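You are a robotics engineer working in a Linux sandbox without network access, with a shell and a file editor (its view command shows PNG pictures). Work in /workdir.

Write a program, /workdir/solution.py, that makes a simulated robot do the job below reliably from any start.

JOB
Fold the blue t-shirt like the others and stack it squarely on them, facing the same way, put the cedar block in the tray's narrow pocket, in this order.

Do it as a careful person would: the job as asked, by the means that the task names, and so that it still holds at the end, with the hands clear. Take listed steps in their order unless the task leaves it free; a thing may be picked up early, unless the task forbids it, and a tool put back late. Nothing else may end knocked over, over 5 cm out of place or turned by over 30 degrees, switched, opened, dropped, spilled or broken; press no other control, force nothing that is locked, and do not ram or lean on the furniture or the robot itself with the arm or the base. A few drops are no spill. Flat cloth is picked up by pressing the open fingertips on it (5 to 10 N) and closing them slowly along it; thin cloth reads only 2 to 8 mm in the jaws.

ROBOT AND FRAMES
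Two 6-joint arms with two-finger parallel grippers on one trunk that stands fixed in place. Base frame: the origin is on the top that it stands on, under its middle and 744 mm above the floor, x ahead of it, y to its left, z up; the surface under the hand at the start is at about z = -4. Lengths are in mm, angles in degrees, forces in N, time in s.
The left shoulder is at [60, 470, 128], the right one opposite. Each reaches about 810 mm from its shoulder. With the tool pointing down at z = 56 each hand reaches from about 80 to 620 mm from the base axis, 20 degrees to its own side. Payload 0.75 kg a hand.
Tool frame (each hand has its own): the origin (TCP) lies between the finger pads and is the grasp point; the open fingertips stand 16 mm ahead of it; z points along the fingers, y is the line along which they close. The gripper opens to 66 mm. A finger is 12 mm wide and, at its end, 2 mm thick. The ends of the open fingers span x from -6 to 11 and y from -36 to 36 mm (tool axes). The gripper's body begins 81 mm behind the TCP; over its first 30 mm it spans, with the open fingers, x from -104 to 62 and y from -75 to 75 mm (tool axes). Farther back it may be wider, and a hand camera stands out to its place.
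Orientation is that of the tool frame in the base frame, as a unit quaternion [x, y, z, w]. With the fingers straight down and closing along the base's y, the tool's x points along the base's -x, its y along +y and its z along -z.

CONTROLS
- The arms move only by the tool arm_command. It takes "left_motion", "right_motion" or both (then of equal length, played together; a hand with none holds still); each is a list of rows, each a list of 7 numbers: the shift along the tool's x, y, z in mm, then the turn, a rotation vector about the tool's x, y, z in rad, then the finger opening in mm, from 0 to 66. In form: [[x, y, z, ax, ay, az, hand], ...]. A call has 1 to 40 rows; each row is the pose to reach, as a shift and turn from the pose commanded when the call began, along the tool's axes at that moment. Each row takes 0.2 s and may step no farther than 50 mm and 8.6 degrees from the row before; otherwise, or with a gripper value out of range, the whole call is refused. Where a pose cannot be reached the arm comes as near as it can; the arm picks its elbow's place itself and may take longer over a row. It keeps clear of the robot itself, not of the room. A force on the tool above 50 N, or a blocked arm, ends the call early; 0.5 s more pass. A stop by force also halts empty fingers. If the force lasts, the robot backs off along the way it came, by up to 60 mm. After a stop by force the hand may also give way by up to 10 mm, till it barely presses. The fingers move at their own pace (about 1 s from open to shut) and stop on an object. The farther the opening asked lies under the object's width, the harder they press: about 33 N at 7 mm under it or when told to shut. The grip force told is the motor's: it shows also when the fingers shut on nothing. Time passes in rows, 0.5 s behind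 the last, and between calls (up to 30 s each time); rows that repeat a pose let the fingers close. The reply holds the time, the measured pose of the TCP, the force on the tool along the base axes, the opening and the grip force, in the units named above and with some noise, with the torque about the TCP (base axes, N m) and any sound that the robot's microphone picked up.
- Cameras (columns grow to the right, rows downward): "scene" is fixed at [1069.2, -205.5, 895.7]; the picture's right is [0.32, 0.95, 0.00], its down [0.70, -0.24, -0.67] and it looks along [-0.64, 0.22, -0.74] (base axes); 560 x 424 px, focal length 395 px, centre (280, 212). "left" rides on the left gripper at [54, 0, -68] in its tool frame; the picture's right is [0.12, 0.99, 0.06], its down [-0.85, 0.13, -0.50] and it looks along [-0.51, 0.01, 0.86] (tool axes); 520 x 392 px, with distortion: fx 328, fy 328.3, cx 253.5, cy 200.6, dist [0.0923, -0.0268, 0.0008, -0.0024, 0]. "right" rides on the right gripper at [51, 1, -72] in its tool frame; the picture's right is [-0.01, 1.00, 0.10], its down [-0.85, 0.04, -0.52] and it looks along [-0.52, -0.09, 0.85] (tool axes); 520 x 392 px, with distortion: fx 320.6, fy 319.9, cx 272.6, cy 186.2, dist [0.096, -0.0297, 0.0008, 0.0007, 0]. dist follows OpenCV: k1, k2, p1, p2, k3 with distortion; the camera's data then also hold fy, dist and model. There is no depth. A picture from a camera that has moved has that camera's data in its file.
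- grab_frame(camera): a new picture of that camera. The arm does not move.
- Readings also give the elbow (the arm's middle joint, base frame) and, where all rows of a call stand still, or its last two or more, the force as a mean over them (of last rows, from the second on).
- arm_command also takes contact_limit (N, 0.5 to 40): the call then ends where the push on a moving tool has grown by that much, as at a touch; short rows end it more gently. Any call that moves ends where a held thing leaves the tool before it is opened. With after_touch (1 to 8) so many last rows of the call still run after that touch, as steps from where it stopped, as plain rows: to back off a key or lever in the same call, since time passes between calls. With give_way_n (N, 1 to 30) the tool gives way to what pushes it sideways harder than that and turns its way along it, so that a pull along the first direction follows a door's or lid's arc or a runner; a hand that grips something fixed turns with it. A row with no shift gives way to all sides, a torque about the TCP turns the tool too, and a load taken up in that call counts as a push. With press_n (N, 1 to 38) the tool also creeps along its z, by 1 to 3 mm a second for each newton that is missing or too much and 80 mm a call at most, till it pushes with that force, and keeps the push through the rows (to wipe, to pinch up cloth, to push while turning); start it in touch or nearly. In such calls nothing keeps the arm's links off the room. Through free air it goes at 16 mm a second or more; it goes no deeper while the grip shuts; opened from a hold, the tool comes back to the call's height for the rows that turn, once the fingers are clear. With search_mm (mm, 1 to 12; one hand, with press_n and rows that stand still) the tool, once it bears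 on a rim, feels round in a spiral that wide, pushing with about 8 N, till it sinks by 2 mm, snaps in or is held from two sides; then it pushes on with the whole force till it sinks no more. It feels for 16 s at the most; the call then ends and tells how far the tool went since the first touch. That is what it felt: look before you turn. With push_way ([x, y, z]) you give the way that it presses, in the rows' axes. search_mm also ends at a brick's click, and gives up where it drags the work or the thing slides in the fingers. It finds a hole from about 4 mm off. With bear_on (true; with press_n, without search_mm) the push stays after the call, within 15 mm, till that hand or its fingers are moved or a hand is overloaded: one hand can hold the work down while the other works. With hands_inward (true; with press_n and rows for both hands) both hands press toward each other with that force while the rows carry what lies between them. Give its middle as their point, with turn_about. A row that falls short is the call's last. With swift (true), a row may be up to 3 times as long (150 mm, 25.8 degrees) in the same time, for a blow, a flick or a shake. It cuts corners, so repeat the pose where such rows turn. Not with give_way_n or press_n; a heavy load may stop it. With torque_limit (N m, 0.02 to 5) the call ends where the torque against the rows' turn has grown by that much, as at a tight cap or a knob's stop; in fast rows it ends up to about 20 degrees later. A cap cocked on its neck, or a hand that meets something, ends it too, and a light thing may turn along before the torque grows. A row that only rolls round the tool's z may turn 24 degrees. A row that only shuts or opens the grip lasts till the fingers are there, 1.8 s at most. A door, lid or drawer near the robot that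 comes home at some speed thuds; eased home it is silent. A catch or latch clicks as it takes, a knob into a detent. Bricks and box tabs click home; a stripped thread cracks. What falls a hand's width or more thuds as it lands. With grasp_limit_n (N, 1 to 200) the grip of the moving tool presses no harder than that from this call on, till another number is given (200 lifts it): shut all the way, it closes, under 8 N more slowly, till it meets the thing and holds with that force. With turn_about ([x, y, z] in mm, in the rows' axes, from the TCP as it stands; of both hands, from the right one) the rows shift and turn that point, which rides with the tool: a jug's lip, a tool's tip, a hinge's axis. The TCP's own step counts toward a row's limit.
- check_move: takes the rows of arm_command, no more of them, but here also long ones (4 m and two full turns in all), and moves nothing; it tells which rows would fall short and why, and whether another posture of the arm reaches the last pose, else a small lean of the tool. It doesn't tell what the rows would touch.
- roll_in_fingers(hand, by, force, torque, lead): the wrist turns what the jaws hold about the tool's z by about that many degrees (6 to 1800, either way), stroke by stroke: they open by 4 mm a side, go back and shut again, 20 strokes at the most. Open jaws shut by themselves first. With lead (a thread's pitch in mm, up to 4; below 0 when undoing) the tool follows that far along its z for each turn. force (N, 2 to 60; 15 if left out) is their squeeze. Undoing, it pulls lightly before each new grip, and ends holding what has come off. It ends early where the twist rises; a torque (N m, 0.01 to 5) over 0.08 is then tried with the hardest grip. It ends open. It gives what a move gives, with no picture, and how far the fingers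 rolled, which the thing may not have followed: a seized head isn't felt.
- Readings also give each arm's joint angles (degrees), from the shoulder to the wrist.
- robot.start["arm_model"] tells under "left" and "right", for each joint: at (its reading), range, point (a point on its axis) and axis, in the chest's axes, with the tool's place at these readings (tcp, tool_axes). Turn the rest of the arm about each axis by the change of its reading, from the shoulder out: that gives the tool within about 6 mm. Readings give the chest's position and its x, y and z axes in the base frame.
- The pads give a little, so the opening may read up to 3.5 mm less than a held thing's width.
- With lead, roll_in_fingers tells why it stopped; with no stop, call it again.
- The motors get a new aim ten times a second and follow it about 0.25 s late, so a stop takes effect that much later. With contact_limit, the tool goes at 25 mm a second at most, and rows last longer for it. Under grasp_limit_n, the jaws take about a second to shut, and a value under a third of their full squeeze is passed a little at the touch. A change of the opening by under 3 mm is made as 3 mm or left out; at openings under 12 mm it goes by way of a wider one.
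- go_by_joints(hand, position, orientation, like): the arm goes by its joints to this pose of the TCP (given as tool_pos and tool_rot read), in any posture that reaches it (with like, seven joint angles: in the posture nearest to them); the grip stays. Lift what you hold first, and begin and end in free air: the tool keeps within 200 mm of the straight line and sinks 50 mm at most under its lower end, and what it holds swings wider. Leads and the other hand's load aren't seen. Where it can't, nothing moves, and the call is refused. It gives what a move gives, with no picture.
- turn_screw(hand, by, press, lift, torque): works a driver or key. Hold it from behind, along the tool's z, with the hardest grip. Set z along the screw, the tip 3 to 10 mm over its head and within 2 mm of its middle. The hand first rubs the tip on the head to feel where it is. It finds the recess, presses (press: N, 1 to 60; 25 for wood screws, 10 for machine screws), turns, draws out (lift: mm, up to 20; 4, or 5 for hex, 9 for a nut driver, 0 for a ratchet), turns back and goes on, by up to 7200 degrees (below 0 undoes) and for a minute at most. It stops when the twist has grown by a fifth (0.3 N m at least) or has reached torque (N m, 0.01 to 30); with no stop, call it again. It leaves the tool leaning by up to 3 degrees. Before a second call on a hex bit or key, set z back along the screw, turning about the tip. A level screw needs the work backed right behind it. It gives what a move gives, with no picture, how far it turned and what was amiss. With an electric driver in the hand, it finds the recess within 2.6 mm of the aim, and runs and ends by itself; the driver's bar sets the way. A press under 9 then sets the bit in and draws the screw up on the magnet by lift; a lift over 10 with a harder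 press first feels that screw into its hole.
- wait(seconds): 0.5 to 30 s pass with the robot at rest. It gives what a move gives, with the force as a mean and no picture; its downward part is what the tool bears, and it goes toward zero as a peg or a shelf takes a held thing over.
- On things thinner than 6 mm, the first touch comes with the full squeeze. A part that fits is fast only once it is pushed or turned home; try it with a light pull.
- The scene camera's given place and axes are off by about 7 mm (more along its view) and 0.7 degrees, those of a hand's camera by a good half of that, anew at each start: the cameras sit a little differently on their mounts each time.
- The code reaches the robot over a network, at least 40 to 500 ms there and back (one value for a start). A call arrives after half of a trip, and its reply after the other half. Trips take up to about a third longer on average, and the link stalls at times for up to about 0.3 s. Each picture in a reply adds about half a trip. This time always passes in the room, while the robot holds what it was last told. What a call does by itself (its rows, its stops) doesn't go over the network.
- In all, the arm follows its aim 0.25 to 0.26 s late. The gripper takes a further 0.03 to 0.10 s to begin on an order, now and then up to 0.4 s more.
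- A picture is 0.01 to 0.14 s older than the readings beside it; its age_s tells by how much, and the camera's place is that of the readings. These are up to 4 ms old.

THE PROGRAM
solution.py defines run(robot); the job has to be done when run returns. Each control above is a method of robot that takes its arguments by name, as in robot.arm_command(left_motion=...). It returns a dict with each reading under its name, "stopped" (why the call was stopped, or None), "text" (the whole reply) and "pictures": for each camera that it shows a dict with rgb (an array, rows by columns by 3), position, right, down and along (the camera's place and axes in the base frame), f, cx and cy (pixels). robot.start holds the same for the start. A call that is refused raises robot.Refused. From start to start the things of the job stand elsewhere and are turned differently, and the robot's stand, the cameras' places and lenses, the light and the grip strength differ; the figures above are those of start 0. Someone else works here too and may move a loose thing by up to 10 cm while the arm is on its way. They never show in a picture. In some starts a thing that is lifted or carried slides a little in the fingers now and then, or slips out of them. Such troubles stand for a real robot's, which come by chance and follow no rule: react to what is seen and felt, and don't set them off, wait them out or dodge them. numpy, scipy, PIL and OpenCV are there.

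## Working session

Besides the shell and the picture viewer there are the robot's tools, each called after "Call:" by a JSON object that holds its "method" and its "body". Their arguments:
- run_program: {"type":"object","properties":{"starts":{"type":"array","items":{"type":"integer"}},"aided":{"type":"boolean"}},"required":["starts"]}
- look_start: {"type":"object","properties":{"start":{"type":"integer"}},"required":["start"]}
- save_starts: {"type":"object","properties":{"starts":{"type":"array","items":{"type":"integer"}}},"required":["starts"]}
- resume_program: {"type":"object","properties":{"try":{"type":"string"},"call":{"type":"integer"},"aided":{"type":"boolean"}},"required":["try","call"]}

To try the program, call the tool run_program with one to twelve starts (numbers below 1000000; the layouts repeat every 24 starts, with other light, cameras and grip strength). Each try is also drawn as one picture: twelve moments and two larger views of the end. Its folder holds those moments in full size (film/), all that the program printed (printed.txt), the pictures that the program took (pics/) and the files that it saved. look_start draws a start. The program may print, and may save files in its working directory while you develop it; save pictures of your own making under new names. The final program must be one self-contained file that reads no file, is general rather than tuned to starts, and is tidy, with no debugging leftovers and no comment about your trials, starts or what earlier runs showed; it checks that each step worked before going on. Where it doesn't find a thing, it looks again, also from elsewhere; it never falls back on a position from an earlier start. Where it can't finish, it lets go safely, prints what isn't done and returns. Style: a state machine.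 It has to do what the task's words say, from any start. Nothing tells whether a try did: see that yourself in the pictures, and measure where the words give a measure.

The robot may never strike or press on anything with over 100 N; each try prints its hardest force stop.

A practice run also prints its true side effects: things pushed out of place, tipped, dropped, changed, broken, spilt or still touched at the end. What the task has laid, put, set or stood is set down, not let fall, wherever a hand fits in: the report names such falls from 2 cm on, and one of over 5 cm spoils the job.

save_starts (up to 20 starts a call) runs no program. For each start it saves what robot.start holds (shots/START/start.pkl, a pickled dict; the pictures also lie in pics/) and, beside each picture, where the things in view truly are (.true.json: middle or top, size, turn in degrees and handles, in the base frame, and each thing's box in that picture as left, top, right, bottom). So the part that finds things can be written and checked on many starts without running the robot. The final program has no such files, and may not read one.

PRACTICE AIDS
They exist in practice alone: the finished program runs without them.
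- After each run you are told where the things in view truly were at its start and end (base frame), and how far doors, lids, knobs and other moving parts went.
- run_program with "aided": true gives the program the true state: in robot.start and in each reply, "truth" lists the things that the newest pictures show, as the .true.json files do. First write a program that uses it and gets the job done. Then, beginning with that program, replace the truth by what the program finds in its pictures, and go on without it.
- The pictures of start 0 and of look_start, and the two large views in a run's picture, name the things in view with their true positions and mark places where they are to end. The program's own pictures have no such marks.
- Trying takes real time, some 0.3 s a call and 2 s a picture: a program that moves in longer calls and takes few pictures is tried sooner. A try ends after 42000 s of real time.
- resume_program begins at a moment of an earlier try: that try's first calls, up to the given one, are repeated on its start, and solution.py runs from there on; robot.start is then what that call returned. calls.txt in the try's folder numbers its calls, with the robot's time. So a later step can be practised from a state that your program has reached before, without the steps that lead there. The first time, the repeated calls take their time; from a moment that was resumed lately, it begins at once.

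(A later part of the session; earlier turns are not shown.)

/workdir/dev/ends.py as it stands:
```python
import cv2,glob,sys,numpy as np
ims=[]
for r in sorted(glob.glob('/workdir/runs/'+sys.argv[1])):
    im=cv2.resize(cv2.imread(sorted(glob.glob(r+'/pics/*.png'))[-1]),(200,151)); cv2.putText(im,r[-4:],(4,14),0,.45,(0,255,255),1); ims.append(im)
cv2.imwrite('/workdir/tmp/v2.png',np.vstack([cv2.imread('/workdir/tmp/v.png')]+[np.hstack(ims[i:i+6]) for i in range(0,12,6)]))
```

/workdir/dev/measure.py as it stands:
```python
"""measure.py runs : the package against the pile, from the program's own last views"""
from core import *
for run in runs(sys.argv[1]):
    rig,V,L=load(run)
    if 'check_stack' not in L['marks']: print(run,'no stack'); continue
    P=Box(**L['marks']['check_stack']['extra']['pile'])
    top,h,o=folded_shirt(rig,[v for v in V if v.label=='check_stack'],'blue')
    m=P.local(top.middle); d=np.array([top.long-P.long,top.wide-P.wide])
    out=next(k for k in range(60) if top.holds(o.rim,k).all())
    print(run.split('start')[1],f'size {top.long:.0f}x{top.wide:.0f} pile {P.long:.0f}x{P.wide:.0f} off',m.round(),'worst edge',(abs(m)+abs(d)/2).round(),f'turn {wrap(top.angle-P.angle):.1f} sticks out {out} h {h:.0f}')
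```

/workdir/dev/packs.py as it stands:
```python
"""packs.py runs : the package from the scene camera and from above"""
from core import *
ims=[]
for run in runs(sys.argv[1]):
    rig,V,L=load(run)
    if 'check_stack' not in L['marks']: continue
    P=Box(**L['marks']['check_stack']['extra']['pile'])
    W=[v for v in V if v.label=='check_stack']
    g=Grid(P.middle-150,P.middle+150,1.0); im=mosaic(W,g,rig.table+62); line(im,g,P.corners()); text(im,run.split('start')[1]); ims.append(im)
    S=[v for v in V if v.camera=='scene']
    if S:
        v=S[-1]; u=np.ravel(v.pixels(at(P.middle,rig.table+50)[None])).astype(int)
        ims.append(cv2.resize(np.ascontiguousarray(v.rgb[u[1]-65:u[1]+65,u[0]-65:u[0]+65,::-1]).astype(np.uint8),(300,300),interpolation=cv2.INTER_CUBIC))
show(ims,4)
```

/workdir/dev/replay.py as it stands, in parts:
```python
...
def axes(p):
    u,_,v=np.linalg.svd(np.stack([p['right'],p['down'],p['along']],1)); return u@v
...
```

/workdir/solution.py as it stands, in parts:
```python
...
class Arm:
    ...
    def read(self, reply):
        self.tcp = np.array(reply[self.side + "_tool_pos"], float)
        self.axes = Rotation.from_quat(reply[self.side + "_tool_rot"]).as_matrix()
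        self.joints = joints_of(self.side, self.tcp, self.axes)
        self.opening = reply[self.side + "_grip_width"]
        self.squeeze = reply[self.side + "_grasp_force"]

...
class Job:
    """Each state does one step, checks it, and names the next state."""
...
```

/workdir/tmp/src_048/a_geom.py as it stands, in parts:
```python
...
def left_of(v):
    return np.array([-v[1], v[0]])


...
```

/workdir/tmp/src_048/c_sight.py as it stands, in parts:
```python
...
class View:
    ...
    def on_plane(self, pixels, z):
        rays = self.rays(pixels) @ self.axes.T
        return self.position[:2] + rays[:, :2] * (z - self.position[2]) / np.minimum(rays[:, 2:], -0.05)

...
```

Call:
{"method": "save_starts", "body": {"starts": [4009,4010,4014,4016,4017,4020,4021,4023,4024,4025,4027,4028]}}

```text
shots/4009: start.pkl, pics/000_scene.true.json, pics/000_right.true.json, pics/000_left.true.json
shots/4010: start.pkl, pics/000_scene.true.json, pics/000_right.true.json, pics/000_left.true.json
shots/4014: start.pkl, pics/000_scene.true.json, pics/000_right.true.json, pics/000_left.true.json
shots/4016: start.pkl, pics/000_scene.true.json, pics/000_right.true.json, pics/000_left.true.json
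shots/4017: start.pkl, pics/000_scene.true.json, pics/000_right.true.json, pics/000_left.true.json
shots/4020: start.pkl, pics/000_scene.true.json, pics/000_right.true.json, pics/000_left.true.json
shots/4021: start.pkl, pics/000_scene.true.json, pics/000_right.true.json, pics/000_left.true.json
shots/4023: start.pkl, pics/000_scene.true.json, pics/000_right.true.json, pics/000_left.true.json
shots/4024: start.pkl, pics/000_scene.true.json, pics/000_right.true.json, pics/000_left.true.json
shots/4025: start.pkl, pics/000_scene.true.json, pics/000_right.true.json, pics/000_left.true.json
shots/4027: start.pkl, pics/000_scene.true.json, pics/000_right.true.json, pics/000_left.true.json
shots/4028: start.pkl, pics/000_scene.true.json, pics/000_right.true.json, pics/000_left.true.json
```

```bash
cd /workdir && ls runs | grep ^056 | timeout 520 xargs -P2 -n1 python3 dev/replay.py 2>&1 | sed 's/.*start//' | tr '\n' ' '; ls runs/056_*/log.pkl | wc -l; grep -n -A5 "def left_of\|def on_plane" src/*.py
```

```text
4009 Done. 4010 Done. 4014 Done. 4016 Done. 4020 Done. 4017 Done. 4021 Done. 4023 place_block: the cedar block is not in sight Done. 4024 Done. 4025 Done. 4027 place_block: the cedar block is not in sight Done. 4028 Done. 12
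src/a_geom.py:59:def left_of(v):
src/a_geom.py-60-    return np.array([-v[1], v[0]])
src/a_geom.py-61-
src/a_geom.py-62-
src/a_geom.py-63-def wrap(angle, middle=0.0, period=360.0):
src/a_geom.py-64-    return (angle - middle + period / 2) % period + middle - period / 2
--
src/c_sight.py:39:    def on_plane(self, pixels, z):
src/c_sight.py-40-        rays = self.rays(pixels) @ self.axes.T
src/c_sight.py-41-        return self.position[:2] + rays[:, :2] * (z - self.position[2]) / np.minimum(rays[:, 2:], -0.05)
src/c_sight.py-42-
src/c_sight.py-43-    def pixels(self, points):
src/c_sight.py-44-        local = (points - self.position) @ self.axes
```

```bash
cd /workdir/dev && python3 packs.py '056_*'; python3 measure.py '056_*'; python3 ends.py '056_*'; for s in 4023 4027; do sed -n '/== place_block/,$p' ../runs/056_start$s/dev.txt | grep "~ block\|~ find_block\|!!\|== place" | uniq; done
```

```text
4009 size 215x179 pile 216x183 off [-13.  -3.] worst edge [13.  5.] turn -0.8 sticks out 4 h 70
4010 size 215x182 pile 217x180 off [-8. -1.] worst edge [8. 2.] turn -0.9 sticks out 5 h 72
4014 size 210x176 pile 216x180 off [4. 8.] worst edge [ 7. 10.] turn -2.9 sticks out 3 h 72
4016 size 207x168 pile 215x179 off [-14.   2.] worst edge [18.  8.] turn 0.5 sticks out 4 h 78
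4017 size 211x186 pile 215x178 off [7. 3.] worst edge [9. 7.] turn -5.2 sticks out 3 h 70
4020 size 207x170 pile 214x179 off [1. 3.] worst edge [4. 7.] turn -2.4 sticks out 7 h 72
4021 size 215x176 pile 214x179 off [-2. -1.] worst edge [3. 2.] turn -2.1 sticks out 2 h 66
4023 size 210x174 pile 212x177 off [-4.  1.] worst edge [4. 2.] turn -2.6 sticks out 4 h 72
4024 size 212x198 pile 215x178 off [ 1. -4.] worst edge [ 2. 14.] turn -3.2 sticks out 7 h 64
4025 size 212x185 pile 215x180 off [-5. -2.] worst edge [6. 4.] turn 0.3 sticks out 6 h 68
4027 size 212x179 pile 215x180 off [-10.  -0.] worst edge [12.  1.] turn -1.9 sticks out 4 h 68
4028 size 211x184 pile 216x180 off [-5. -3.] worst edge [7. 5.] turn -5.3 sticks out 3 h 66
== place_block 288
    ~ block_near Box([134.1 -85.5] 7.8° 37x27)
    ~ block_near Box([134.2 -85.3] 7.6° 37x27)
    ~ block_near TROUBLE the cedar block is not in sight
!! TROUBLE place_block the cedar block is not in sight
== place_block+ 300
    ~ find_block TROUBLE the cedar block is not in sight
    ~ find_block Box([ 113. -135.] 180.0° 38x30)
    ~ block_near Box([ 112.4 -137.5] 6.3° 38x27)
    ~ block_near Box([ 112.4 -137.3] 6.3° 37x27)
    ~ block_near Box([ 112.5 -137.1] 5.7° 37x27)
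    ~ block_in Box([ 345.1 -423.4] 90.0° 37x27)
== place_block 307
    ~ block_near Box([135.  -85.4] 8.1° 37x27)
    ~ block_near Box([134.9 -85.4] 8.1° 37x27)
    ~ block_near TROUBLE the cedar block is not in sight
!! TROUBLE place_block the cedar block is not in sight
== place_block+ 319
    ~ find_block TROUBLE the cedar block is not in sight
    ~ find_block Box([ 44. -99.] 180.0° 36x26)
    ~ block_near Box([  42.2 -100.1] 5.2° 37x27)
    ~ block_near Box([  42.  -100.2] 4.1° 37x27)
    ~ block_near Box([  42.2 -100.8] 4.4° 36x28)
    ~ block_in Box([ 295.8 -475.9] 24.4° 37x28)
```

View /workdir/tmp/v2.png

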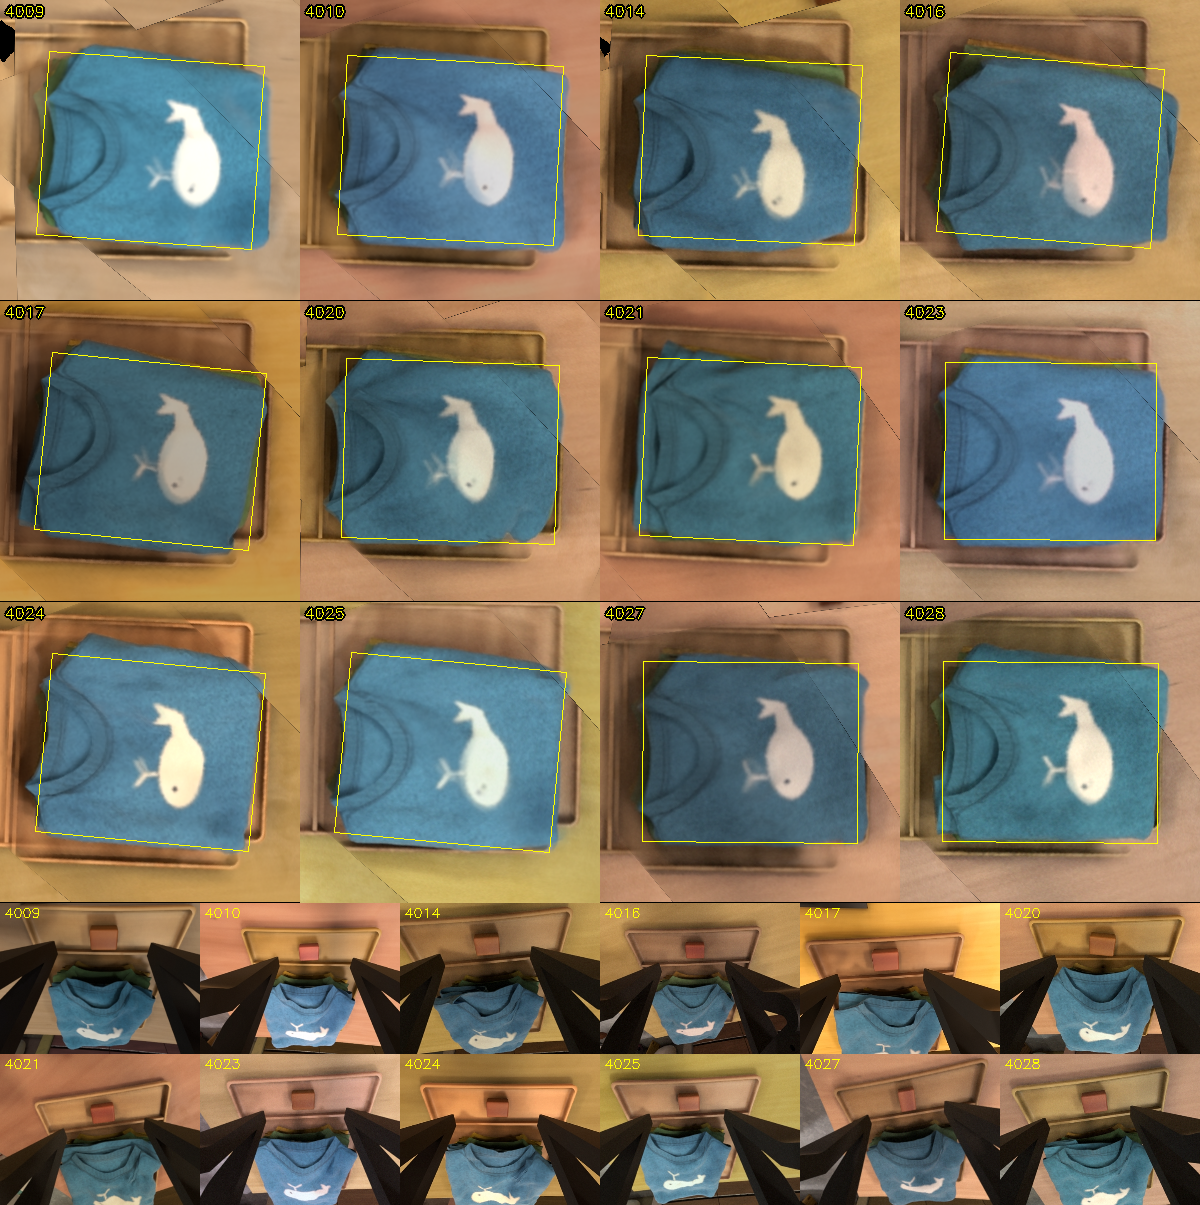

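```bash
cd /workdir && python3 - <<'E'
def cut(p,old):
    s=open(p).read(); assert s.count(old)==1; open(p,'w').write(s.replace(old,''))
cut('src/a_geom.py','def left_of(v):\n    return np.array([-v[1], v[0]])\n\n\n')
cut('src/c_sight.py','''    def on_plane(self, pixels, z):
        rays = self.rays(pixels) @ self.axes.T
        return self.position[:2] + rays[:, :2] * (z - self.position[2]) / np.minimum(rays[:, 2:], -0.05)

''')
E
cat src/[a-y]_*.py > solution.py; diff tmp/solution_054.py solution.py; python3 - <<'E'
import ast,re,solution
s=open('solution.py').read(); t=ast.parse(s)
used={n.id for n in ast.walk(t) if isinstance(n,ast.Name) and isinstance(n.ctx,ast.Load)}|{n.attr for n in ast.walk(t) if isinstance(n,ast.Attribute) and isinstance(n.ctx,ast.Load)}|set(solution.Job.TRIES)
names={n.name for n in ast.walk(t) if isinstance(n,(ast.FunctionDef,ast.ClassDef))}|{n.asname or n.name for n in ast.walk(t) if isinstance(n,ast.alias)}|{n.id for n in ast.walk(t) if isinstance(n,ast.Name) and isinstance(n.ctx,ast.Store)}|{n.attr for n in ast.walk(t) if isinstance(n,ast.Attribute) and isinstance(n.ctx,ast.Store)}
print('unused:',names-used)
E
grep -n "left_of\|on_plane" solution.py dev/core.py dev/packs.py dev/measure.py dev/replay.py dev/probe.py
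```

```text
59,62d58
< def left_of(v):
<     return np.array([-v[1], v[0]])
< 
< 
348,351d343
< 
<     def on_plane(self, pixels, z):
<         rays = self.rays(pixels) @ self.axes.T
<         return self.position[:2] + rays[:, :2] * (z - self.position[2]) / np.minimum(rays[:, 2:], -0.05)
unused: {'_', '__init__'}
```

Call:
{"method": "run_program", "body": {"starts": [5016,5017,5020,5022,5023,5024,5027,5028,5031,5033,5037,5038]}}

```text
start 5016: the program ran to its end; ended at 423 s after 300 calls; force stops 0; side effects: none; picture: runs/058_start5016/film.png
truly, at the start (base frame, mm): blue whale t-shirt middle [613.0, 427.0, 26.0], its own corners (two of the hem, then the upper outer ends) [[581.0, 417.0, 4.0], [606.0, 409.0, -3.0], [667.0, 338.0, -3.0], [591.0, 528.0, -3.0]], the middle of its top edge [658.0, 442.0, -3.0], 21% lying open; cedar block middle [403.0, 456.0, 7.0], turned -170.0 degrees; tray's narrow pocket top [443.0, -392.0, 1.0], turned 113.0 degrees
truly, at the end (base frame, mm): blue whale t-shirt middle [611.0, -344.0, 48.0], its own corners (two of the hem, then the upper outer ends) [[525.0, -415.0, 41.0], [501.0, -327.0, 42.0], [604.0, -386.0, 48.0], [565.0, -315.0, 39.0]], the middle of its top edge [511.0, -388.0, 48.0], 28% lying open; cedar block middle [444.0, -388.0, 12.0], turned 113.0 degrees; tray's narrow pocket top [442.0, -390.0, 1.0], turned 114.0 degrees; bamboo wardrobe tray middle [556.0, -340.0, 4.0], turned 114.0 degrees; folded green t-shirt middle [609.0, -341.0, 27.0]; folded yellow t-shirt middle [591.0, -325.0, 10.0]
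Done.

start 5017: the program ran to its end; ended at 422 s after 294 calls; force stops 0; side effects: none; picture: runs/058_start5017/film.png
truly, at the start (base frame, mm): blue whale t-shirt middle [586.0, 343.0, 25.0], its own corners (two of the hem, then the upper outer ends) [[553.0, 335.0, 3.0], [578.0, 326.0, -4.0], [637.0, 253.0, -5.0], [567.0, 445.0, -4.0]], the middle of its top edge [631.0, 357.0, -4.0], 21% lying open; cedar block middle [399.0, 393.0, 6.0], turned -162.0 degrees; tray's narrow pocket top [235.0, -319.0, -1.0], turned 88.0 degrees; folded green t-shirt middle [395.0, -324.0, 29.0]; folded yellow t-shirt middle [397.0, -322.0, 9.0]; bamboo wardrobe tray middle [361.0, -322.0, 2.0], turned 88.0 degrees
truly, at the end (base frame, mm): blue whale t-shirt middle [419.0, -327.0, 49.0], its own corners (two of the hem, then the upper outer ends) [[310.0, -365.0, 40.0], [322.0, -280.0, 40.0], [388.0, -342.0, 48.0], [417.0, -276.0, 36.0]], the middle of its top edge [309.0, -340.0, 49.0], 27% lying open; cedar block middle [242.0, -322.0, 11.0], turned 89.0 degrees; tray's narrow pocket top [243.0, -320.0, -1.0], turned 90.0 degrees; folded green t-shirt middle [404.0, -325.0, 27.0]; folded yellow t-shirt middle [407.0, -323.0, 9.0]; bamboo wardrobe tray middle [369.0, -320.0, 2.0], turned 90.0 degrees
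return_tray: a move ended early: stopped in row 7 (right hand): the held thing left the tool; the commanded pose is now the measured one
Done.

start 5020: the program ran to its end; ended at 454 s after 277 calls; force stops 0; side effects: none; picture: runs/058_start5020/film.png
truly, at the start (base frame, mm): blue whale t-shirt middle [507.0, 362.0, 27.0], its own corners (two of the hem, then the upper outer ends) [[475.0, 353.0, 5.0], [500.0, 344.0, -2.0], [559.0, 271.0, -2.0], [488.0, 464.0, -2.0]], the middle of its top edge [553.0, 375.0, -2.0], 21% lying open; cedar block middle [326.0, 426.0, 7.0], turned -29.0 degrees; tray's narrow pocket top [164.0, -270.0, 1.0], turned 86.0 degrees; folded green t-shirt middle [321.0, -283.0, 31.0]; folded yellow t-shirt middle [323.0, -280.0, 11.0]; bamboo wardrobe tray middle [288.0, -279.0, 4.0], turned 86.0 degrees
truly, at the end (base frame, mm): blue whale t-shirt middle [341.0, -284.0, 51.0], its own corners (two of the hem, then the upper outer ends) [[236.0, -299.0, 42.0], [250.0, -212.0, 42.0], [317.0, -303.0, 54.0], [330.0, -245.0, 38.0]], the middle of its top edge [233.0, -265.0, 49.0], 28% lying open; cedar block middle [175.0, -269.0, 12.0], turned 87.0 degrees; tray's narrow pocket top [172.0, -267.0, 1.0], turned 86.0 degrees; folded green t-shirt middle [327.0, -284.0, 30.0]; folded yellow t-shirt middle [330.0, -282.0, 11.0]; bamboo wardrobe tray middle [295.0, -275.0, 4.0], turned 86.0 degrees
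Done.

start 5022: the program ran to its end; ended at 450 s after 281 calls; force stops 0; side effects: none; picture: runs/058_start5022/film.png
truly, at the start (base frame, mm): blue whale t-shirt middle [384.0, 557.0, 27.0], its own corners (two of the hem, then the upper outer ends) [[360.0, 533.0, 5.0], [386.0, 538.0, -2.0], [474.0, 505.0, -2.0], [316.0, 635.0, -2.0]], the middle of its top edge [416.0, 591.0, -1.0], 21% lying open; cedar block middle [208.0, 496.0, 7.0], turned -57.0 degrees; tray's narrow pocket top [372.0, -263.0, 2.0], turned 106.0 degrees; bamboo wardrobe tray middle [499.0, -227.0, 5.0], turned 106.0 degrees; folded green t-shirt middle [533.0, -218.0, 32.0]; folded yellow t-shirt middle [534.0, -215.0, 12.0]
truly, at the end (base frame, mm): blue whale t-shirt middle [544.0, -198.0, 51.0], its own corners (two of the hem, then the upper outer ends) [[451.0, -256.0, 43.0], [436.0, -193.0, 42.0], [538.0, -232.0, 50.0], [505.0, -164.0, 39.0]], the middle of its top edge [438.0, -228.0, 48.0], 27% lying open; cedar block middle [377.0, -251.0, 13.0], turned 109.0 degrees; tray's narrow pocket top [377.0, -251.0, 2.0], turned 108.0 degrees; bamboo wardrobe tray middle [502.0, -210.0, 5.0], turned 108.0 degrees; folded green t-shirt middle [537.0, -200.0, 30.0]; folded yellow t-shirt middle [538.0, -197.0, 11.0]
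Done.

start 5023: the program ran to its end; ended at 453 s after 309 calls; force stops 0; side effects: none; picture: runs/058_start5023/film.png
truly, at the start (base frame, mm): blue whale t-shirt middle [611.0, 355.0, 28.0], its own corners (two of the hem, then the upper outer ends) [[582.0, 336.0, 6.0], [609.0, 335.0, -1.0], [688.0, 285.0, -2.0], [560.0, 445.0, -1.0]], the middle of its top edge [649.0, 382.0, -1.0], 21% lying open; cedar block middle [449.0, 430.0, 8.0], turned 146.0 degrees; tray's narrow pocket top [327.0, -396.0, 2.0], turned 88.0 degrees
truly, at the end (base frame, mm): blue whale t-shirt middle [496.0, -403.0, 52.0], its own corners (two of the hem, then the upper outer ends) [[396.0, -417.0, 43.0], [402.0, -334.0, 48.0], [441.0, -408.0, 46.0], [496.0, -356.0, 41.0]], the middle of its top edge [384.0, -402.0, 50.0], 28% lying open; cedar block middle [330.0, -392.0, 12.0], turned -92.0 degrees; tray's narrow pocket top [332.0, -391.0, 2.0], turned 88.0 degrees; folded green t-shirt middle [481.0, -406.0, 30.0]; bamboo wardrobe tray middle [451.0, -394.0, 5.0], turned 88.0 degrees; folded yellow t-shirt middle [483.0, -404.0, 11.0]
return_tray: a move ended early: stopped in row 6 (right hand): the held thing left the tool; the commanded pose is now the measured one
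Done.

start 5024: the program ran to its end; ended at 495 s after 281 calls; force stops 0; side effects: none; picture: runs/058_start5024/film.png
truly, at the start (base frame, mm): blue whale t-shirt middle [427.0, 371.0, 25.0], its own corners (two of the hem, then the upper outer ends) [[393.0, 370.0, 3.0], [416.0, 356.0, -4.0], [457.0, 272.0, -4.0], [430.0, 475.0, -4.0]], the middle of its top edge [474.0, 375.0, -4.0], 21% lying open; cedar block middle [335.0, 411.0, 5.0], turned -22.0 degrees; tray's narrow pocket top [336.0, -322.0, 0.0], turned 80.0 degrees; folded green t-shirt middle [495.0, -352.0, 29.0]; bamboo wardrobe tray middle [462.0, -345.0, 3.0], turned 80.0 degrees; folded yellow t-shirt middle [498.0, -350.0, 9.0]
truly, at the end (base frame, mm): blue whale t-shirt middle [515.0, -340.0, 50.0], its own corners (two of the hem, then the upper outer ends) [[404.0, -352.0, 40.0], [435.0, -292.0, 46.0], [476.0, -371.0, 47.0], [498.0, -290.0, 37.0]], the middle of its top edge [406.0, -323.0, 46.0], 28% lying open; cedar block middle [347.0, -313.0, 10.0], turned -95.0 degrees; tray's narrow pocket top [345.0, -312.0, 0.0], turned 82.0 degrees; folded green t-shirt middle [506.0, -339.0, 28.0]; bamboo wardrobe tray middle [471.0, -330.0, 3.0], turned 82.0 degrees; folded yellow t-shirt middle [508.0, -337.0, 9.0]
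Done.

start 5027: the program ran to its end; ended at 495 s after 282 calls; force stops 0; side effects: none; picture: runs/058_start5027/film.png
truly, at the start (base frame, mm): blue whale t-shirt middle [621.0, 252.0, 22.0], its own corners (two of the hem, then the upper outer ends) [[588.0, 245.0, 0.0], [613.0, 235.0, -7.0], [668.0, 159.0, -7.0], [607.0, 355.0, -6.0]], the middle of its top edge [667.0, 264.0, -6.0], 21% lying open; cedar block middle [421.0, 310.0, 4.0], turned 159.0 degrees; tray's narrow pocket top [263.0, -390.0, -3.0], turned 59.0 degrees
truly, at the end (base frame, mm): blue whale t-shirt middle [424.0, -477.0, 47.0], its own corners (two of the hem, then the upper outer ends) [[309.0, -441.0, 38.0], [373.0, -381.0, 38.0], [380.0, -489.0, 46.0], [428.0, -416.0, 34.0]], the middle of its top edge [328.0, -425.0, 44.0], 26% lying open; cedar block middle [271.0, -387.0, 9.0], turned 59.0 degrees; tray's narrow pocket top [273.0, -386.0, -3.0], turned 59.0 degrees; folded green t-shirt middle [419.0, -476.0, 25.0]; bamboo wardrobe tray middle [388.0, -454.0, 0.0], turned 59.0 degrees; folded yellow t-shirt middle [422.0, -475.0, 7.0]
Done.

start 5028: the program ran to its end; ended at 367 s after 267 calls; force stops 0; side effects: none; picture: runs/058_start5028/film.png
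truly, at the start (base frame, mm): blue whale t-shirt middle [566.0, 341.0, 21.0], its own corners (two of the hem, then the upper outer ends) [[533.0, 333.0, -1.0], [558.0, 324.0, -8.0], [616.0, 250.0, -8.0], [548.0, 443.0, -8.0]], the middle of its top edge [611.0, 354.0, -7.0], 21% lying open; cedar block middle [349.0, 348.0, 2.0], turned 131.0 degrees; tray's narrow pocket top [457.0, -387.0, -4.0], turned 89.0 degrees; bamboo wardrobe tray middle [575.0, -388.0, -2.0], turned 89.0 degrees; folded green t-shirt middle [607.0, -389.0, 25.0]; folded yellow t-shirt middle [609.0, -387.0, 5.0]
truly, at the end (base frame, mm): blue whale t-shirt middle [628.0, -382.0, 45.0], its own corners (two of the hem, then the upper outer ends) [[524.0, -414.0, 36.0], [529.0, -320.0, 37.0], [601.0, -405.0, 48.0], [612.0, -343.0, 32.0]], the middle of its top edge [520.0, -384.0, 43.0], 28% lying open; cedar block middle [470.0, -383.0, 7.0], turned -86.0 degrees; tray's narrow pocket top [466.0, -383.0, -4.0], turned 91.0 degrees; bamboo wardrobe tray middle [585.0, -381.0, -2.0], turned 91.0 degrees; folded green t-shirt middle [616.0, -384.0, 23.0]; folded yellow t-shirt middle [618.0, -382.0, 5.0]
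Done.

start 5031: the program ran to its end; ended at 177 s after 119 calls; force stops 0; side effects: none; picture: runs/058_start5031/film.png
truly, at the start (base frame, mm): blue whale t-shirt middle [495.0, 348.0, 29.0], its own corners (two of the hem, then the upper outer ends) [[470.0, 326.0, 7.0], [496.0, 328.0, 0.0], [580.0, 287.0, -1.0], [435.0, 432.0, 0.0]], the middle of its top edge [530.0, 379.0, 0.0], 21% lying open; cedar block middle [354.0, 332.0, 9.0], turned -40.0 degrees; tray's narrow pocket top [338.0, -435.0, 3.0], turned 87.0 degrees; folded green t-shirt middle [497.0, -443.0, 33.0]; bamboo wardrobe tray middle [463.0, -441.0, 6.0], turned 87.0 degrees; folded yellow t-shirt middle [499.0, -441.0, 13.0]
truly, at the end (base frame, mm): blue whale t-shirt middle [495.0, 348.0, 29.0], its own corners (two of the hem, then the upper outer ends) [[470.0, 326.0, 7.0], [496.0, 328.0, 0.0], [580.0, 287.0, -1.0], [435.0, 432.0, 0.0]], the middle of its top edge [530.0, 379.0, 0.0], 21% lying open; cedar block middle [354.0, 332.0, 9.0], turned -40.0 degrees; tray's narrow pocket top [338.0, -435.0, 3.0], turned 87.0 degrees; folded green t-shirt middle [497.0, -443.0, 33.0]; bamboo wardrobe tray middle [463.0, -441.0, 6.0], turned 87.0 degrees; folded yellow t-shirt middle [499.0, -441.0, 13.0]
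survey: the green shirt is not in sight
survey: the green shirt is not in sight
survey: the green shirt is not in sight
Not done: the blue shirt is not folded squarely on the pile; the cedar block is not in the tray's narrow pocket

start 5033: the program ran to its end; ended at 532 s after 345 calls; force stops 0; side effects: none; picture: runs/058_start5033/film.png
truly, at the start (base frame, mm): blue whale t-shirt middle [581.0, 341.0, 30.0], its own corners (two of the hem, then the upper outer ends) [[549.0, 332.0, 8.0], [574.0, 323.0, 1.0], [635.0, 252.0, 1.0], [560.0, 443.0, 1.0]], the middle of its top edge [626.0, 356.0, 1.0], 21% lying open; cedar block middle [416.0, 396.0, 10.0], turned -104.0 degrees; tray's narrow pocket top [287.0, -400.0, 5.0], turned 78.0 degrees
truly, at the end (base frame, mm): blue whale t-shirt middle [458.0, -448.0, 54.0], its own corners (two of the hem, then the upper outer ends) [[353.0, -441.0, 46.0], [378.0, -381.0, 45.0], [418.0, -473.0, 54.0], [452.0, -393.0, 41.0]], the middle of its top edge [352.0, -418.0, 51.0], 28% lying open; cedar block middle [296.0, -396.0, 16.0], turned 82.0 degrees; tray's narrow pocket top [296.0, -394.0, 5.0], turned 81.0 degrees; folded green t-shirt middle [449.0, -442.0, 33.0]; folded yellow t-shirt middle [451.0, -440.0, 14.0]; bamboo wardrobe tray middle [426.0, -414.0, 8.0], turned 81.0 degrees
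Done.

start 5037: the program ran to its end; ended at 283 s after 209 calls; force stops 0; side effects: none; picture: runs/058_start5037/film.png
truly, at the start (base frame, mm): blue whale t-shirt middle [593.0, 334.0, 26.0], its own corners (two of the hem, then the upper outer ends) [[562.0, 321.0, 4.0], [588.0, 315.0, -3.0], [655.0, 250.0, -3.0], [561.0, 432.0, -3.0]], the middle of its top edge [636.0, 353.0, -3.0], 21% lying open; cedar block middle [419.0, 431.0, 7.0], turned -179.0 degrees; tray's narrow pocket top [323.0, -448.0, 1.0], turned 90.0 degrees; folded green t-shirt middle [479.0, -452.0, 31.0]; folded yellow t-shirt middle [481.0, -450.0, 11.0]; bamboo wardrobe tray middle [457.0, -447.0, 4.0], turned 90.0 degrees
truly, at the end (base frame, mm): blue whale t-shirt middle [383.0, 142.0, 5.0], its own corners (two of the hem, then the upper outer ends) [[179.0, 244.0, 7.0], [221.0, -27.0, -2.0], [456.0, -54.0, -3.0], [481.0, 392.0, 4.0]], the middle of its top edge [484.0, 138.0, -2.0], 72% lying open; cedar block middle [152.0, -81.0, 7.0], turned -170.0 degrees; tray's narrow pocket top [323.0, -448.0, 1.0], turned 90.0 degrees; folded green t-shirt middle [479.0, -452.0, 31.0]; folded yellow t-shirt middle [481.0, -450.0, 11.0]; bamboo wardrobe tray middle [457.0, -447.0, 4.0], turned 90.0 degrees
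lay_flat: the right hand did not catch the cloth
lay_flat: the right hand did not catch the cloth
lay_flat: the right hand did not catch the cloth
lay_flat: the right hand did not catch the cloth
lay_flat: the right hand did not catch the cloth
Not done: the blue shirt is not folded squarely on the pile; the cedar block is not in the tray's narrow pocket

start 5038: the program ran to its end; ended at 383 s after 281 calls; force stops 0; side effects: none; picture: runs/058_start5038/film.png
truly, at the start (base frame, mm): blue whale t-shirt middle [452.0, 491.0, 25.0], its own corners (two of the hem, then the upper outer ends) [[422.0, 475.0, 3.0], [449.0, 472.0, -4.0], [522.0, 414.0, -4.0], [411.0, 586.0, -3.0]], the middle of its top edge [493.0, 514.0, -3.0], 22% lying open; cedar block middle [248.0, 483.0, 6.0], turned 149.0 degrees; tray's narrow pocket top [405.0, -231.0, 0.0], turned 84.0 degrees; folded green t-shirt middle [554.0, -247.0, 29.0]; bamboo wardrobe tray middle [523.0, -243.0, 2.0], turned 84.0 degrees; folded yellow t-shirt middle [557.0, -245.0, 9.0]
truly, at the end (base frame, mm): blue whale t-shirt middle [565.0, -250.0, 49.0], its own corners (two of the hem, then the upper outer ends) [[453.0, -274.0, 40.0], [472.0, -185.0, 40.0], [542.0, -267.0, 47.0], [542.0, -207.0, 40.0]], the middle of its top edge [460.0, -236.0, 46.0], 28% lying open; cedar block middle [417.0, -232.0, 11.0], turned 87.0 degrees; tray's narrow pocket top [413.0, -230.0, 0.0], turned 85.0 degrees; folded green t-shirt middle [561.0, -245.0, 28.0]; bamboo wardrobe tray middle [530.0, -240.0, 2.0], turned 85.0 degrees; folded yellow t-shirt middle [563.0, -244.0, 9.0]
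Done.
```

Call:
{"method": "save_starts", "body": {"starts": [5016,5017,5020,5022,5023,5024,5027,5028,5031,5033,5037,5038]}}

```text
shots/5016: start.pkl, pics/000_scene.true.json, pics/000_right.true.json, pics/000_left.true.json
shots/5017: start.pkl, pics/000_scene.true.json, pics/000_right.true.json, pics/000_left.true.json
shots/5020: start.pkl, pics/000_scene.true.json, pics/000_right.true.json, pics/000_left.true.json
shots/5022: start.pkl, pics/000_scene.true.json, pics/000_right.true.json, pics/000_left.true.json
shots/5023: start.pkl, pics/000_scene.true.json, pics/000_right.true.json, pics/000_left.true.json
shots/5024: start.pkl, pics/000_scene.true.json, pics/000_right.true.json, pics/000_left.true.json
shots/5027: start.pkl, pics/000_scene.true.json, pics/000_right.true.json, pics/000_left.true.json
shots/5028: start.pkl, pics/000_scene.true.json, pics/000_right.true.json, pics/000_left.true.json
shots/5031: start.pkl, pics/000_scene.true.json, pics/000_right.true.json, pics/000_left.true.json
shots/5033: start.pkl, pics/000_scene.true.json, pics/000_right.true.json, pics/000_left.true.json
shots/5037: start.pkl, pics/000_scene.true.json, pics/000_right.true.json, pics/000_left.true.json
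shots/5038: start.pkl, pics/000_scene.true.json, pics/000_right.true.json, pics/000_left.true.json
```

```bash
cd /workdir && cp solution.py tmp/solution_058.py; cat src/d_shapes.py; sed -n '/^def folded_shirt/,/^def /p' src/e_things.py; sed -n '/^def search/,/^def /p' src/g_look.py; python3 - <<'E'
import cv2,glob,numpy as np
F=sorted(glob.glob('runs/058_start5031/pics/*.png')); G=sorted(glob.glob('runs/058_start5037/pics/*.png'))
S=[F[2]]+F[23:28]+G[-5:]+[sorted(glob.glob('runs/058_start5037/film/*.png'))[-1]]
ims=[]
for f in S:
    im=cv2.resize(cv2.imread(f),(312,235)); cv2.putText(im,f.split('start')[1][:4]+' '+f.split('/')[-1][:-4],(4,14),0,.45,(0,255,255),1); ims.append(im)
cv2.imwrite('tmp/v2.png',np.vstack([np.hstack(ims[i:i+4]) for i in range(0,12,4)]))
E
```

```text
# ---------------------------------------------------------------- outlines on the table

class Outline:
    """The footprint of a thing on a grid, with its rim as evenly spaced points, anticlockwise."""

    def __init__(self, grid, mask):
        self.grid, self.mask = grid, mask
        self.points = grid.xy[mask]
        self.middle = self.points.mean(0)
        self.area = len(self.points) * grid.cell**2
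        rim = max(cv2.findContours(mask.astype(np.uint8), cv2.RETR_EXTERNAL, cv2.CHAIN_APPROX_NONE)[0], key=len)
        rim = ndimage.gaussian_filter1d(grid.place(rim[:, 0, ::-1]), 1.5, axis=0, mode="wrap")
        run = np.r_[0, np.cumsum(np.linalg.norm(np.diff(rim, axis=0), axis=1))]
        self.rim = np.stack([np.interp(np.arange(run[-1]), run, c) for c in rim.T], 1)
        self.depths = (ndimage.distance_transform_edt(mask) - ndimage.distance_transform_edt(~mask)) * grid.cell

    def depth(self, xy):
        """How far inside the outline points lie."""
        return self.grid.sample(self.depths, np.atleast_2d(xy))

    def farthest(self, angle):
        return self.rim[np.argmax(self.rim @ toward(angle))]

    def inward(self, corner):
        """The direction that leads from a corner into the thing."""
        return unit(self.points[np.linalg.norm(self.points - corner, axis=1) < 35].mean(0) - corner)

    def edge(self, start, way):
        """Where a line from start along way leaves the outline."""
        line = start + np.arange(600.0)[:, None] * way
        return line[np.argmax(self.depth(line) < 0)]


def largest_part(mask):
    labels, count = ndimage.label(mask)
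    if not count:
        return mask
    return ndimage.binary_fill_holes(labels == 1 + np.bincount(labels.ravel())[1:].argmax())


def dyed(view, dye):
    """The pixels of the blue or of the green shirt, without its print."""
    colour, bright = tint(view.rgb)
    red, blue = np.moveaxis(colour, 2, 0)
    alike = {"blue": blue - red - 0.22, "green": np.minimum(view.arm.wood[0] - red - 0.25, -blue - 0.4 * red - 0.27)}[dye]
    alike[view.arm.hidden | (bright < 0.1 * np.percentile(bright, 85))] = -9.0
    score = ndimage.minimum_filter(alike, 5)
    best = np.percentile(score, 99.3)
    own = np.median(colour[score > best - 0.1], axis=0)
    return grown(shrunk((best > 0) & (alike > -0.04) & (np.linalg.norm(colour - own, axis=2) < 0.2), 1), 1)


def shirt_votes(view):
    """+1 on the blue shirt, -1 on the table, 0 on all else."""
    colour, bright = tint(view.rgb)
    cloth, hidden = dyed(view, "blue"), view.arm.hidden
    if not cloth.any():
        return np.zeros_like(bright)
    own = np.median(colour[cloth], axis=0) - view.arm.wood
    share = (colour - view.arm.wood) @ own / (own @ own)
    cloth |= grown(cloth, 3) & (share > 0.5)
    table = (share < 0.22) & (bright > 0.1 * np.percentile(bright, 85))
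    return np.where(hidden, 0.0, np.where(cloth, 1.0, -1.0 * table))


def outline_from(views, votes, z, name, gap=0.0):
    """What some view votes for and none against, on the plane at height z; bays with a mouth under gap are filled."""
    grid = Grid((0, -780), (820, 780), 1.5)
    votes = np.array([view.from_above(grid, z, own)[0] for view, own in zip(views, votes)])
    mask = largest_part(grown(shrunk(grown((votes.max(0) > 0.3) & (votes.min(0) > -0.6), 2), 3), 1))
    if mask.sum() * grid.cell**2 < 9000:
        raise Trouble(f"the {name} is not in sight")
    reach = gap / 2 / grid.cell
    return Outline(grid, shrunk(largest_part(grown(mask, reach)), reach))


def find_shirt(rig, views):
    return outline_from(views, map(shirt_votes, views), rig.table + 4.0, "blue shirt")


def shift_seen(rig, view, outline, xy):
    """How far a close view shows the shirt round xy to lie from its outline; nothing if it does not show that place."""
    grid, reach = Grid(xy - 75, xy + 75, 1.5), 12
    votes = view.from_above(grid, rig.table + 4.0, shirt_votes(view))[0]
    votes = (votes * np.exp(-((grid.xy - xy)**2).sum(2) / (2 * 28.0**2)))[reach:-reach, reach:-reach]
    expected = np.clip(outline.depth(grid.xy) / 2.0, -1, 1)
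    fit = (cv2.matchTemplate(expected, votes.astype(np.float32), cv2.TM_CCORR) + 150) / (np.abs(votes).sum() + 150)
    shifts = (reach - np.moveaxis(np.indices(fit.shape), 0, -1)) * grid.cell
    best = np.unravel_index((fit - 0.003 * np.linalg.norm(shifts, axis=2)).argmax(), fit.shape)
    if fit[best] < 0.55:
        raise Trouble("the shirt does not lie where it was seen")
    return shifts[best]


class Body:
    """The shirt's own axes, from the straight edge (hem or fold) that lies opposite the heading.

    Its corners lie no farther aside than room; what lies beyond is a sleeve.
    """

    def __init__(self, outline, angle, room=250.0):
        self.outline = outline
        angles = angle + np.arange(-30, 30.1, 0.5)
        ahead = outline.rim @ toward(angles)
        nearness = np.exp(-np.abs(ahead - np.percentile(ahead, 5, axis=0)) / 12.0)
        self.angle = angle = angles[nearness.sum(0).argmax()]
        self.along, self.across = toward(angle), toward(angle + 90)
        band = outline.rim[outline.rim @ self.along < np.percentile(outline.rim @ self.along, 5) + 22]
        ahead, aside = (band - outline.middle) @ self.along, (band - outline.middle) @ self.across
        self.corners = {side: band[np.argmin(ahead + 0.84 * np.abs(aside - SIGN[side] * room))] for side in SIDES}
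        self.width = length(self.corners["left"] - self.corners["right"])
        self.origin = (self.corners["left"] + self.corners["right"]) / 2
        ends = [outline.edge(self.point(60, aside), -self.along) for aside in np.linspace(-0.35, 0.35, 9) * self.width]
        offsets = (ends - self.origin) @ self.along
        self.origin, self.waviness = self.point(offsets.mean()), np.ptp(offsets)
        self.long = ((outline.rim - self.origin) @ self.along).max()

    def point(self, ahead, aside=0.0):
        return self.origin + ahead * self.along + aside * self.across

    def sides(self, ahead):
        """Both side edges, that far from the straight edge."""
        return {side: self.outline.edge(self.point(ahead), SIGN[side] * self.across) for side in SIDES}


def folded_shirt(rig, views, dye):
    """The top shirt of the pile: a box that heads from its fold to its collar, its height and its outline."""
    height = top_height(rig, views, dye_outline(rig, views, dye))
    outline = dye_outline(rig, views, dye, height - 6.0)
    place = print_place(rig, views, outline, height)
    if place is None:
        raise Trouble(f"the {dye} shirt does not show its front")
    steps = (np.roll(outline.rim, 25, 0) - outline.rim) @ [1, 1j]
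    angle = wrap(np.angle((steps**4).sum(), deg=True) / 4, heading(outline.middle - place), 90)
    box = Box(outline.middle, angle, 0.0, 0.0)
    low, high = np.percentile(box.local(outline.rim), [4, 96], axis=0)
    return Box(box.point(*(low + high) / 2), angle, *(high - low)), height, outline


def wall_relief(rig, views, grid):
def search(rig, find, *what):
    """Looks over the table from more and more places, till find succeeds."""
    views = []
    for pose in SEARCH_POSES:
        views += look_from(rig, [pose, pose])
        with suppress(Trouble):
            return find(rig, views, *what)
    return find(rig, views, *what)


def look_from(rig, poses):
```

View /workdir/tmp/v2.png

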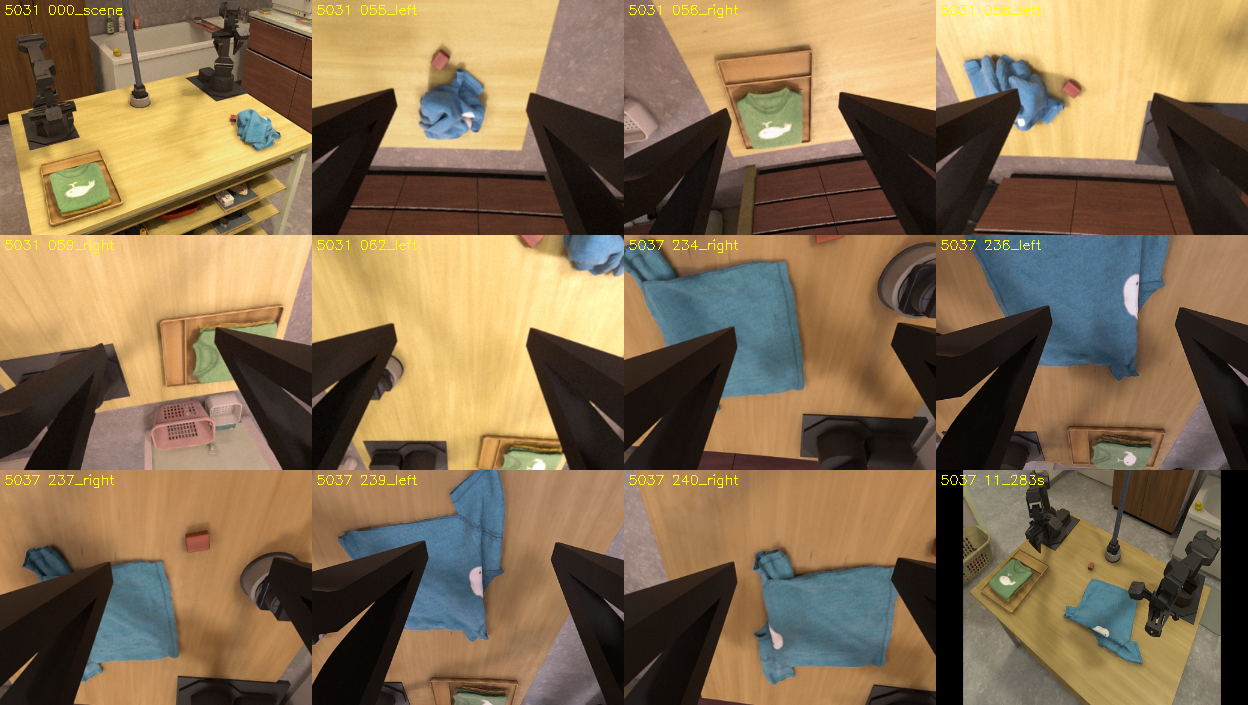

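```bash
cd /workdir && cat dev/core.py; sed -n '/^def tint/,/^def /p' src/c_sight.py; grep -n "wood" src/*.py | cut -c1-170; sed -n '/^def dye_outline/,/^def /p' src/e_things.py; awk '{printf "%s:%s%s ", $1, substr($4,1,2), ($4=="arm_command"?"("$2")":"")}' runs/058_start5037/calls.txt | tr ' ' '\n' | tail -n +85 | head -65 | tr '\n' ' '; timeout 400 python3 dev/replay.py 058_start5031
```

```text
import glob
for f in sorted(glob.glob('/workdir/src/[a-y]_*.py')): exec(compile(open(f).read(), f, 'exec'))
import pickle, types, os, sys
sys.path.insert(0, '/workdir/dev'); import vis
np.set_printoptions(precision=1, suppress=True, linewidth=190)
_view_init = View.__init__
def _any_view(self, picture, arm):
    if arm: return _view_init(self, picture, arm)
    _view_init(self, picture, types.SimpleNamespace(side='left', joints=np.zeros(6), axes=np.eye(3), tcp=np.zeros(3), error=np.zeros(15), misreading=lambda *a: 0))
    self.position, self.axes = self.mount; self.arm = None
View.__init__ = _any_view
def load(run):
    """rig stub and views of a dev run"""
    L = pickle.load(open(run+'/log.pkl', 'rb')); arms = {}
    for h in SIDES:
        a = arms[h] = Arm.__new__(Arm); a.side = h; a.hidden = False
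        for m in L['marks'].values(): a.hidden = m['arms'][h].get('hidden', False); a.wood = m['arms'][h].get('wood')
        if a.wood is None and L['views']: a.wood = np.median([tint(v['picture']['rgb'])[0][20:130,160:360] for v in L['views'] if v['camera'] == h and v['label'] == 'gauge'],axis=(0,1,2))
        G = [v['picture']['rgb'].max(2) for v in L['views'] if v['camera'] == h and v['label'] == 'gauge']
        if G and a.hidden is False: b = blur(np.percentile(G, 80, axis=0), 1.0); a.hidden = grown(b < .5*np.percentile(b, 80), 5)
    V = []
    for v in L['views']:
        a = arms.get(v['camera'])
        if a: vars(a).update(v['arm'])
        w = View(v['picture'], a); w.label, w.n, w.camera, w.truth = v['label'], v['n'], v['camera'], {t['name']: t for t in v['truth'] or []}; V.append(w)
        w.state = w.label; w.label = ([k for k, m in L['marks'].items() if m['n'] < w.n] or [w.label])[-1]
    rig = Rig.__new__(Rig); rig.arms = arms; rig.left, rig.right = arms.values(); rig.table = L['views'][-1]['table'] if V else 0
    return rig, V, L
def runs(g): return sum([sorted(glob.glob('/workdir/runs/'+x), key=lambda r: (r.split('_start')[0], int(r.split('_start')[1]))) for x in g.split(',')], [])
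def mosaic(views, grid, z):
    acc = 0; W = 1e-6
    for v in views:
        w = ndimage.distance_transform_edt(np.pad(~(v.arm.hidden if v.arm else np.zeros(v.rgb.shape[:2], bool)), 1))[1:-1, 1:-1]
        im, w = v.from_above(grid, z, v.rgb*190/np.percentile(v.rgb, 92), np.minimum(w, 15))
        w = w/((grid.xy-v.position[:2])**2).sum(2).clip(1e4)**3*1e18; acc = acc+im*w[..., None]; W = W+w
    return np.ascontiguousarray(np.clip(acc/W[..., None], 0, 255).astype(np.uint8)[..., ::-1])
def px(grid, p): return np.round(grid.index(np.asarray(p)[..., :2])[..., ::-1]).astype(np.int32)
def dot(im, grid, p, c=(0, 0, 255), r=3): cv2.circle(im, tuple(map(int, px(grid, p))), r, c, -1)
def line(im, grid, P, c=(0, 255, 255), closed=True): cv2.polylines(im, [px(grid, P)], closed, c)
def text(im, t, row=0): cv2.putText(im, str(t), (4, 16+16*row), 0, 0.5, (0, 0, 0), 3); cv2.putText(im, str(t), (4, 16+16*row), 0, 0.5, (0, 255, 255), 1)
def show(ims, n, f='v'): cv2.imwrite(f'/workdir/tmp/{f}.png', vis.grid(ims, n))
def tint(rgb, sigma=0.8):
    """Red and blue over green as logarithms, which shade leaves nearly alone, and the brightness."""
    soft = blur(rgb, sigma)
    logs = np.log(soft + 6.0)
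    return logs[..., [0, 2]] - logs[..., 1:2], soft.max(2)


# ---------------------------------------------------------------- calibration

ERROR_SPREAD = np.array([1.0, 0.8, 0.8, 2.5, 2.5, 2.5, 0.4, 0.4, 0.4, 0.35, 0.35, 0.35, 4.0, 4.0, 4.0])
FINGER_CORNERS = np.array([[7.0, -33.3, 16.5], [7.0, 33.3, 16.5]])


def finger_corners(views):
src/b_motion.py:33:        self.hidden = self.wood = None
src/c_sight.py:115:    bare = shrunk((np.linalg.norm(colour - view.arm.wood, axis=2) < 0.16) & (bright > 0.55 * np.percentile(bright, 80)), 5)
src/c_sight.py:157:        group[0].arm.wood = np.median([tint(view.rgb)[0][20:130, 160:360] for view in group], axis=(0, 1, 2))
src/d_shapes.py:45:    alike = {"blue": blue - red - 0.22, "green": np.minimum(view.arm.wood[0] - red - 0.25, -blue - 0.4 * red - 0.27)}[dye]
src/d_shapes.py:59:    own = np.median(colour[cloth], axis=0) - view.arm.wood
src/d_shapes.py:60:    share = (colour - view.arm.wood) @ own / (own @ own)
src/e_things.py:69:              for view in views for score, box in block_shapes(view, grid, rig.table, view.arm.wood))
src/e_things.py:74:    return clearest_block(block_shapes(view, Grid(xy - 150, xy + 150, 1.0), rig.table, view.arm.wood), 0.3)
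src/e_things.py:86:    colour = tint(view.rgb)[0] - view.arm.wood
def dye_outline(rig, views, dye, height=45.0):
    votes = [(2.0 * dyed(view, dye) - 1) * ~view.arm.hidden for view in views]
    return outline_from(views, votes, rig.table + height, f"{dye} shirt", 50.0)


def folded_shirt(rig, views, dye):
85:gr 86:ar(115.1) 87:ar(116.1) 88:ar(122.8) 89:ar(127.2) 90:ar(130.1) 91:gr 92:gr 93:ar(132.3) 94:gr 95:gr 96:ar(134.3) 97:gr 98:gr 99:ar(137.7) 100:gr 101:gr 102:ar(139.3) 103:ar(140.3) 104:ar(143.4) 105:ar(151.4) 106:ar(153.8) 107:gr 108:gr 109:ar(156.1) 110:gr 111:gr 112:ar(158.4) 113:gr 114:gr 115:ar(162.0) 116:gr 117:gr 118:ar(163.6) 119:ar(164.6) 120:ar(167.9) 121:ar(169.5) 122:ar(171.1) 123:ar(173.6) 124:ar(176.4) 125:ar(179.0) 126:gr 127:gr 128:ar(181.2) 129:gr 130:gr 131:ar(183.3) 132:gr 133:gr 134:ar(186.8) 135:gr 136:gr 137:ar(188.5) 138:ar(189.5) 139:ar(191.7) 140:ar(193.3) 141:ar(195.1) 142:ar(197.5) 143:ar(200.3) 144:ar(203.2) 145:gr 146:gr 147:ar(205.3) 148:gr 149:gr /workdir/runs/058_start5031
survey: the green shirt is not in sight
survey: the green shirt is not in sight
survey: the green shirt is not in sight
Not done: the blue shirt is not folded squarely on the pile; the cedar block is not in the tray's narrow pocket
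```

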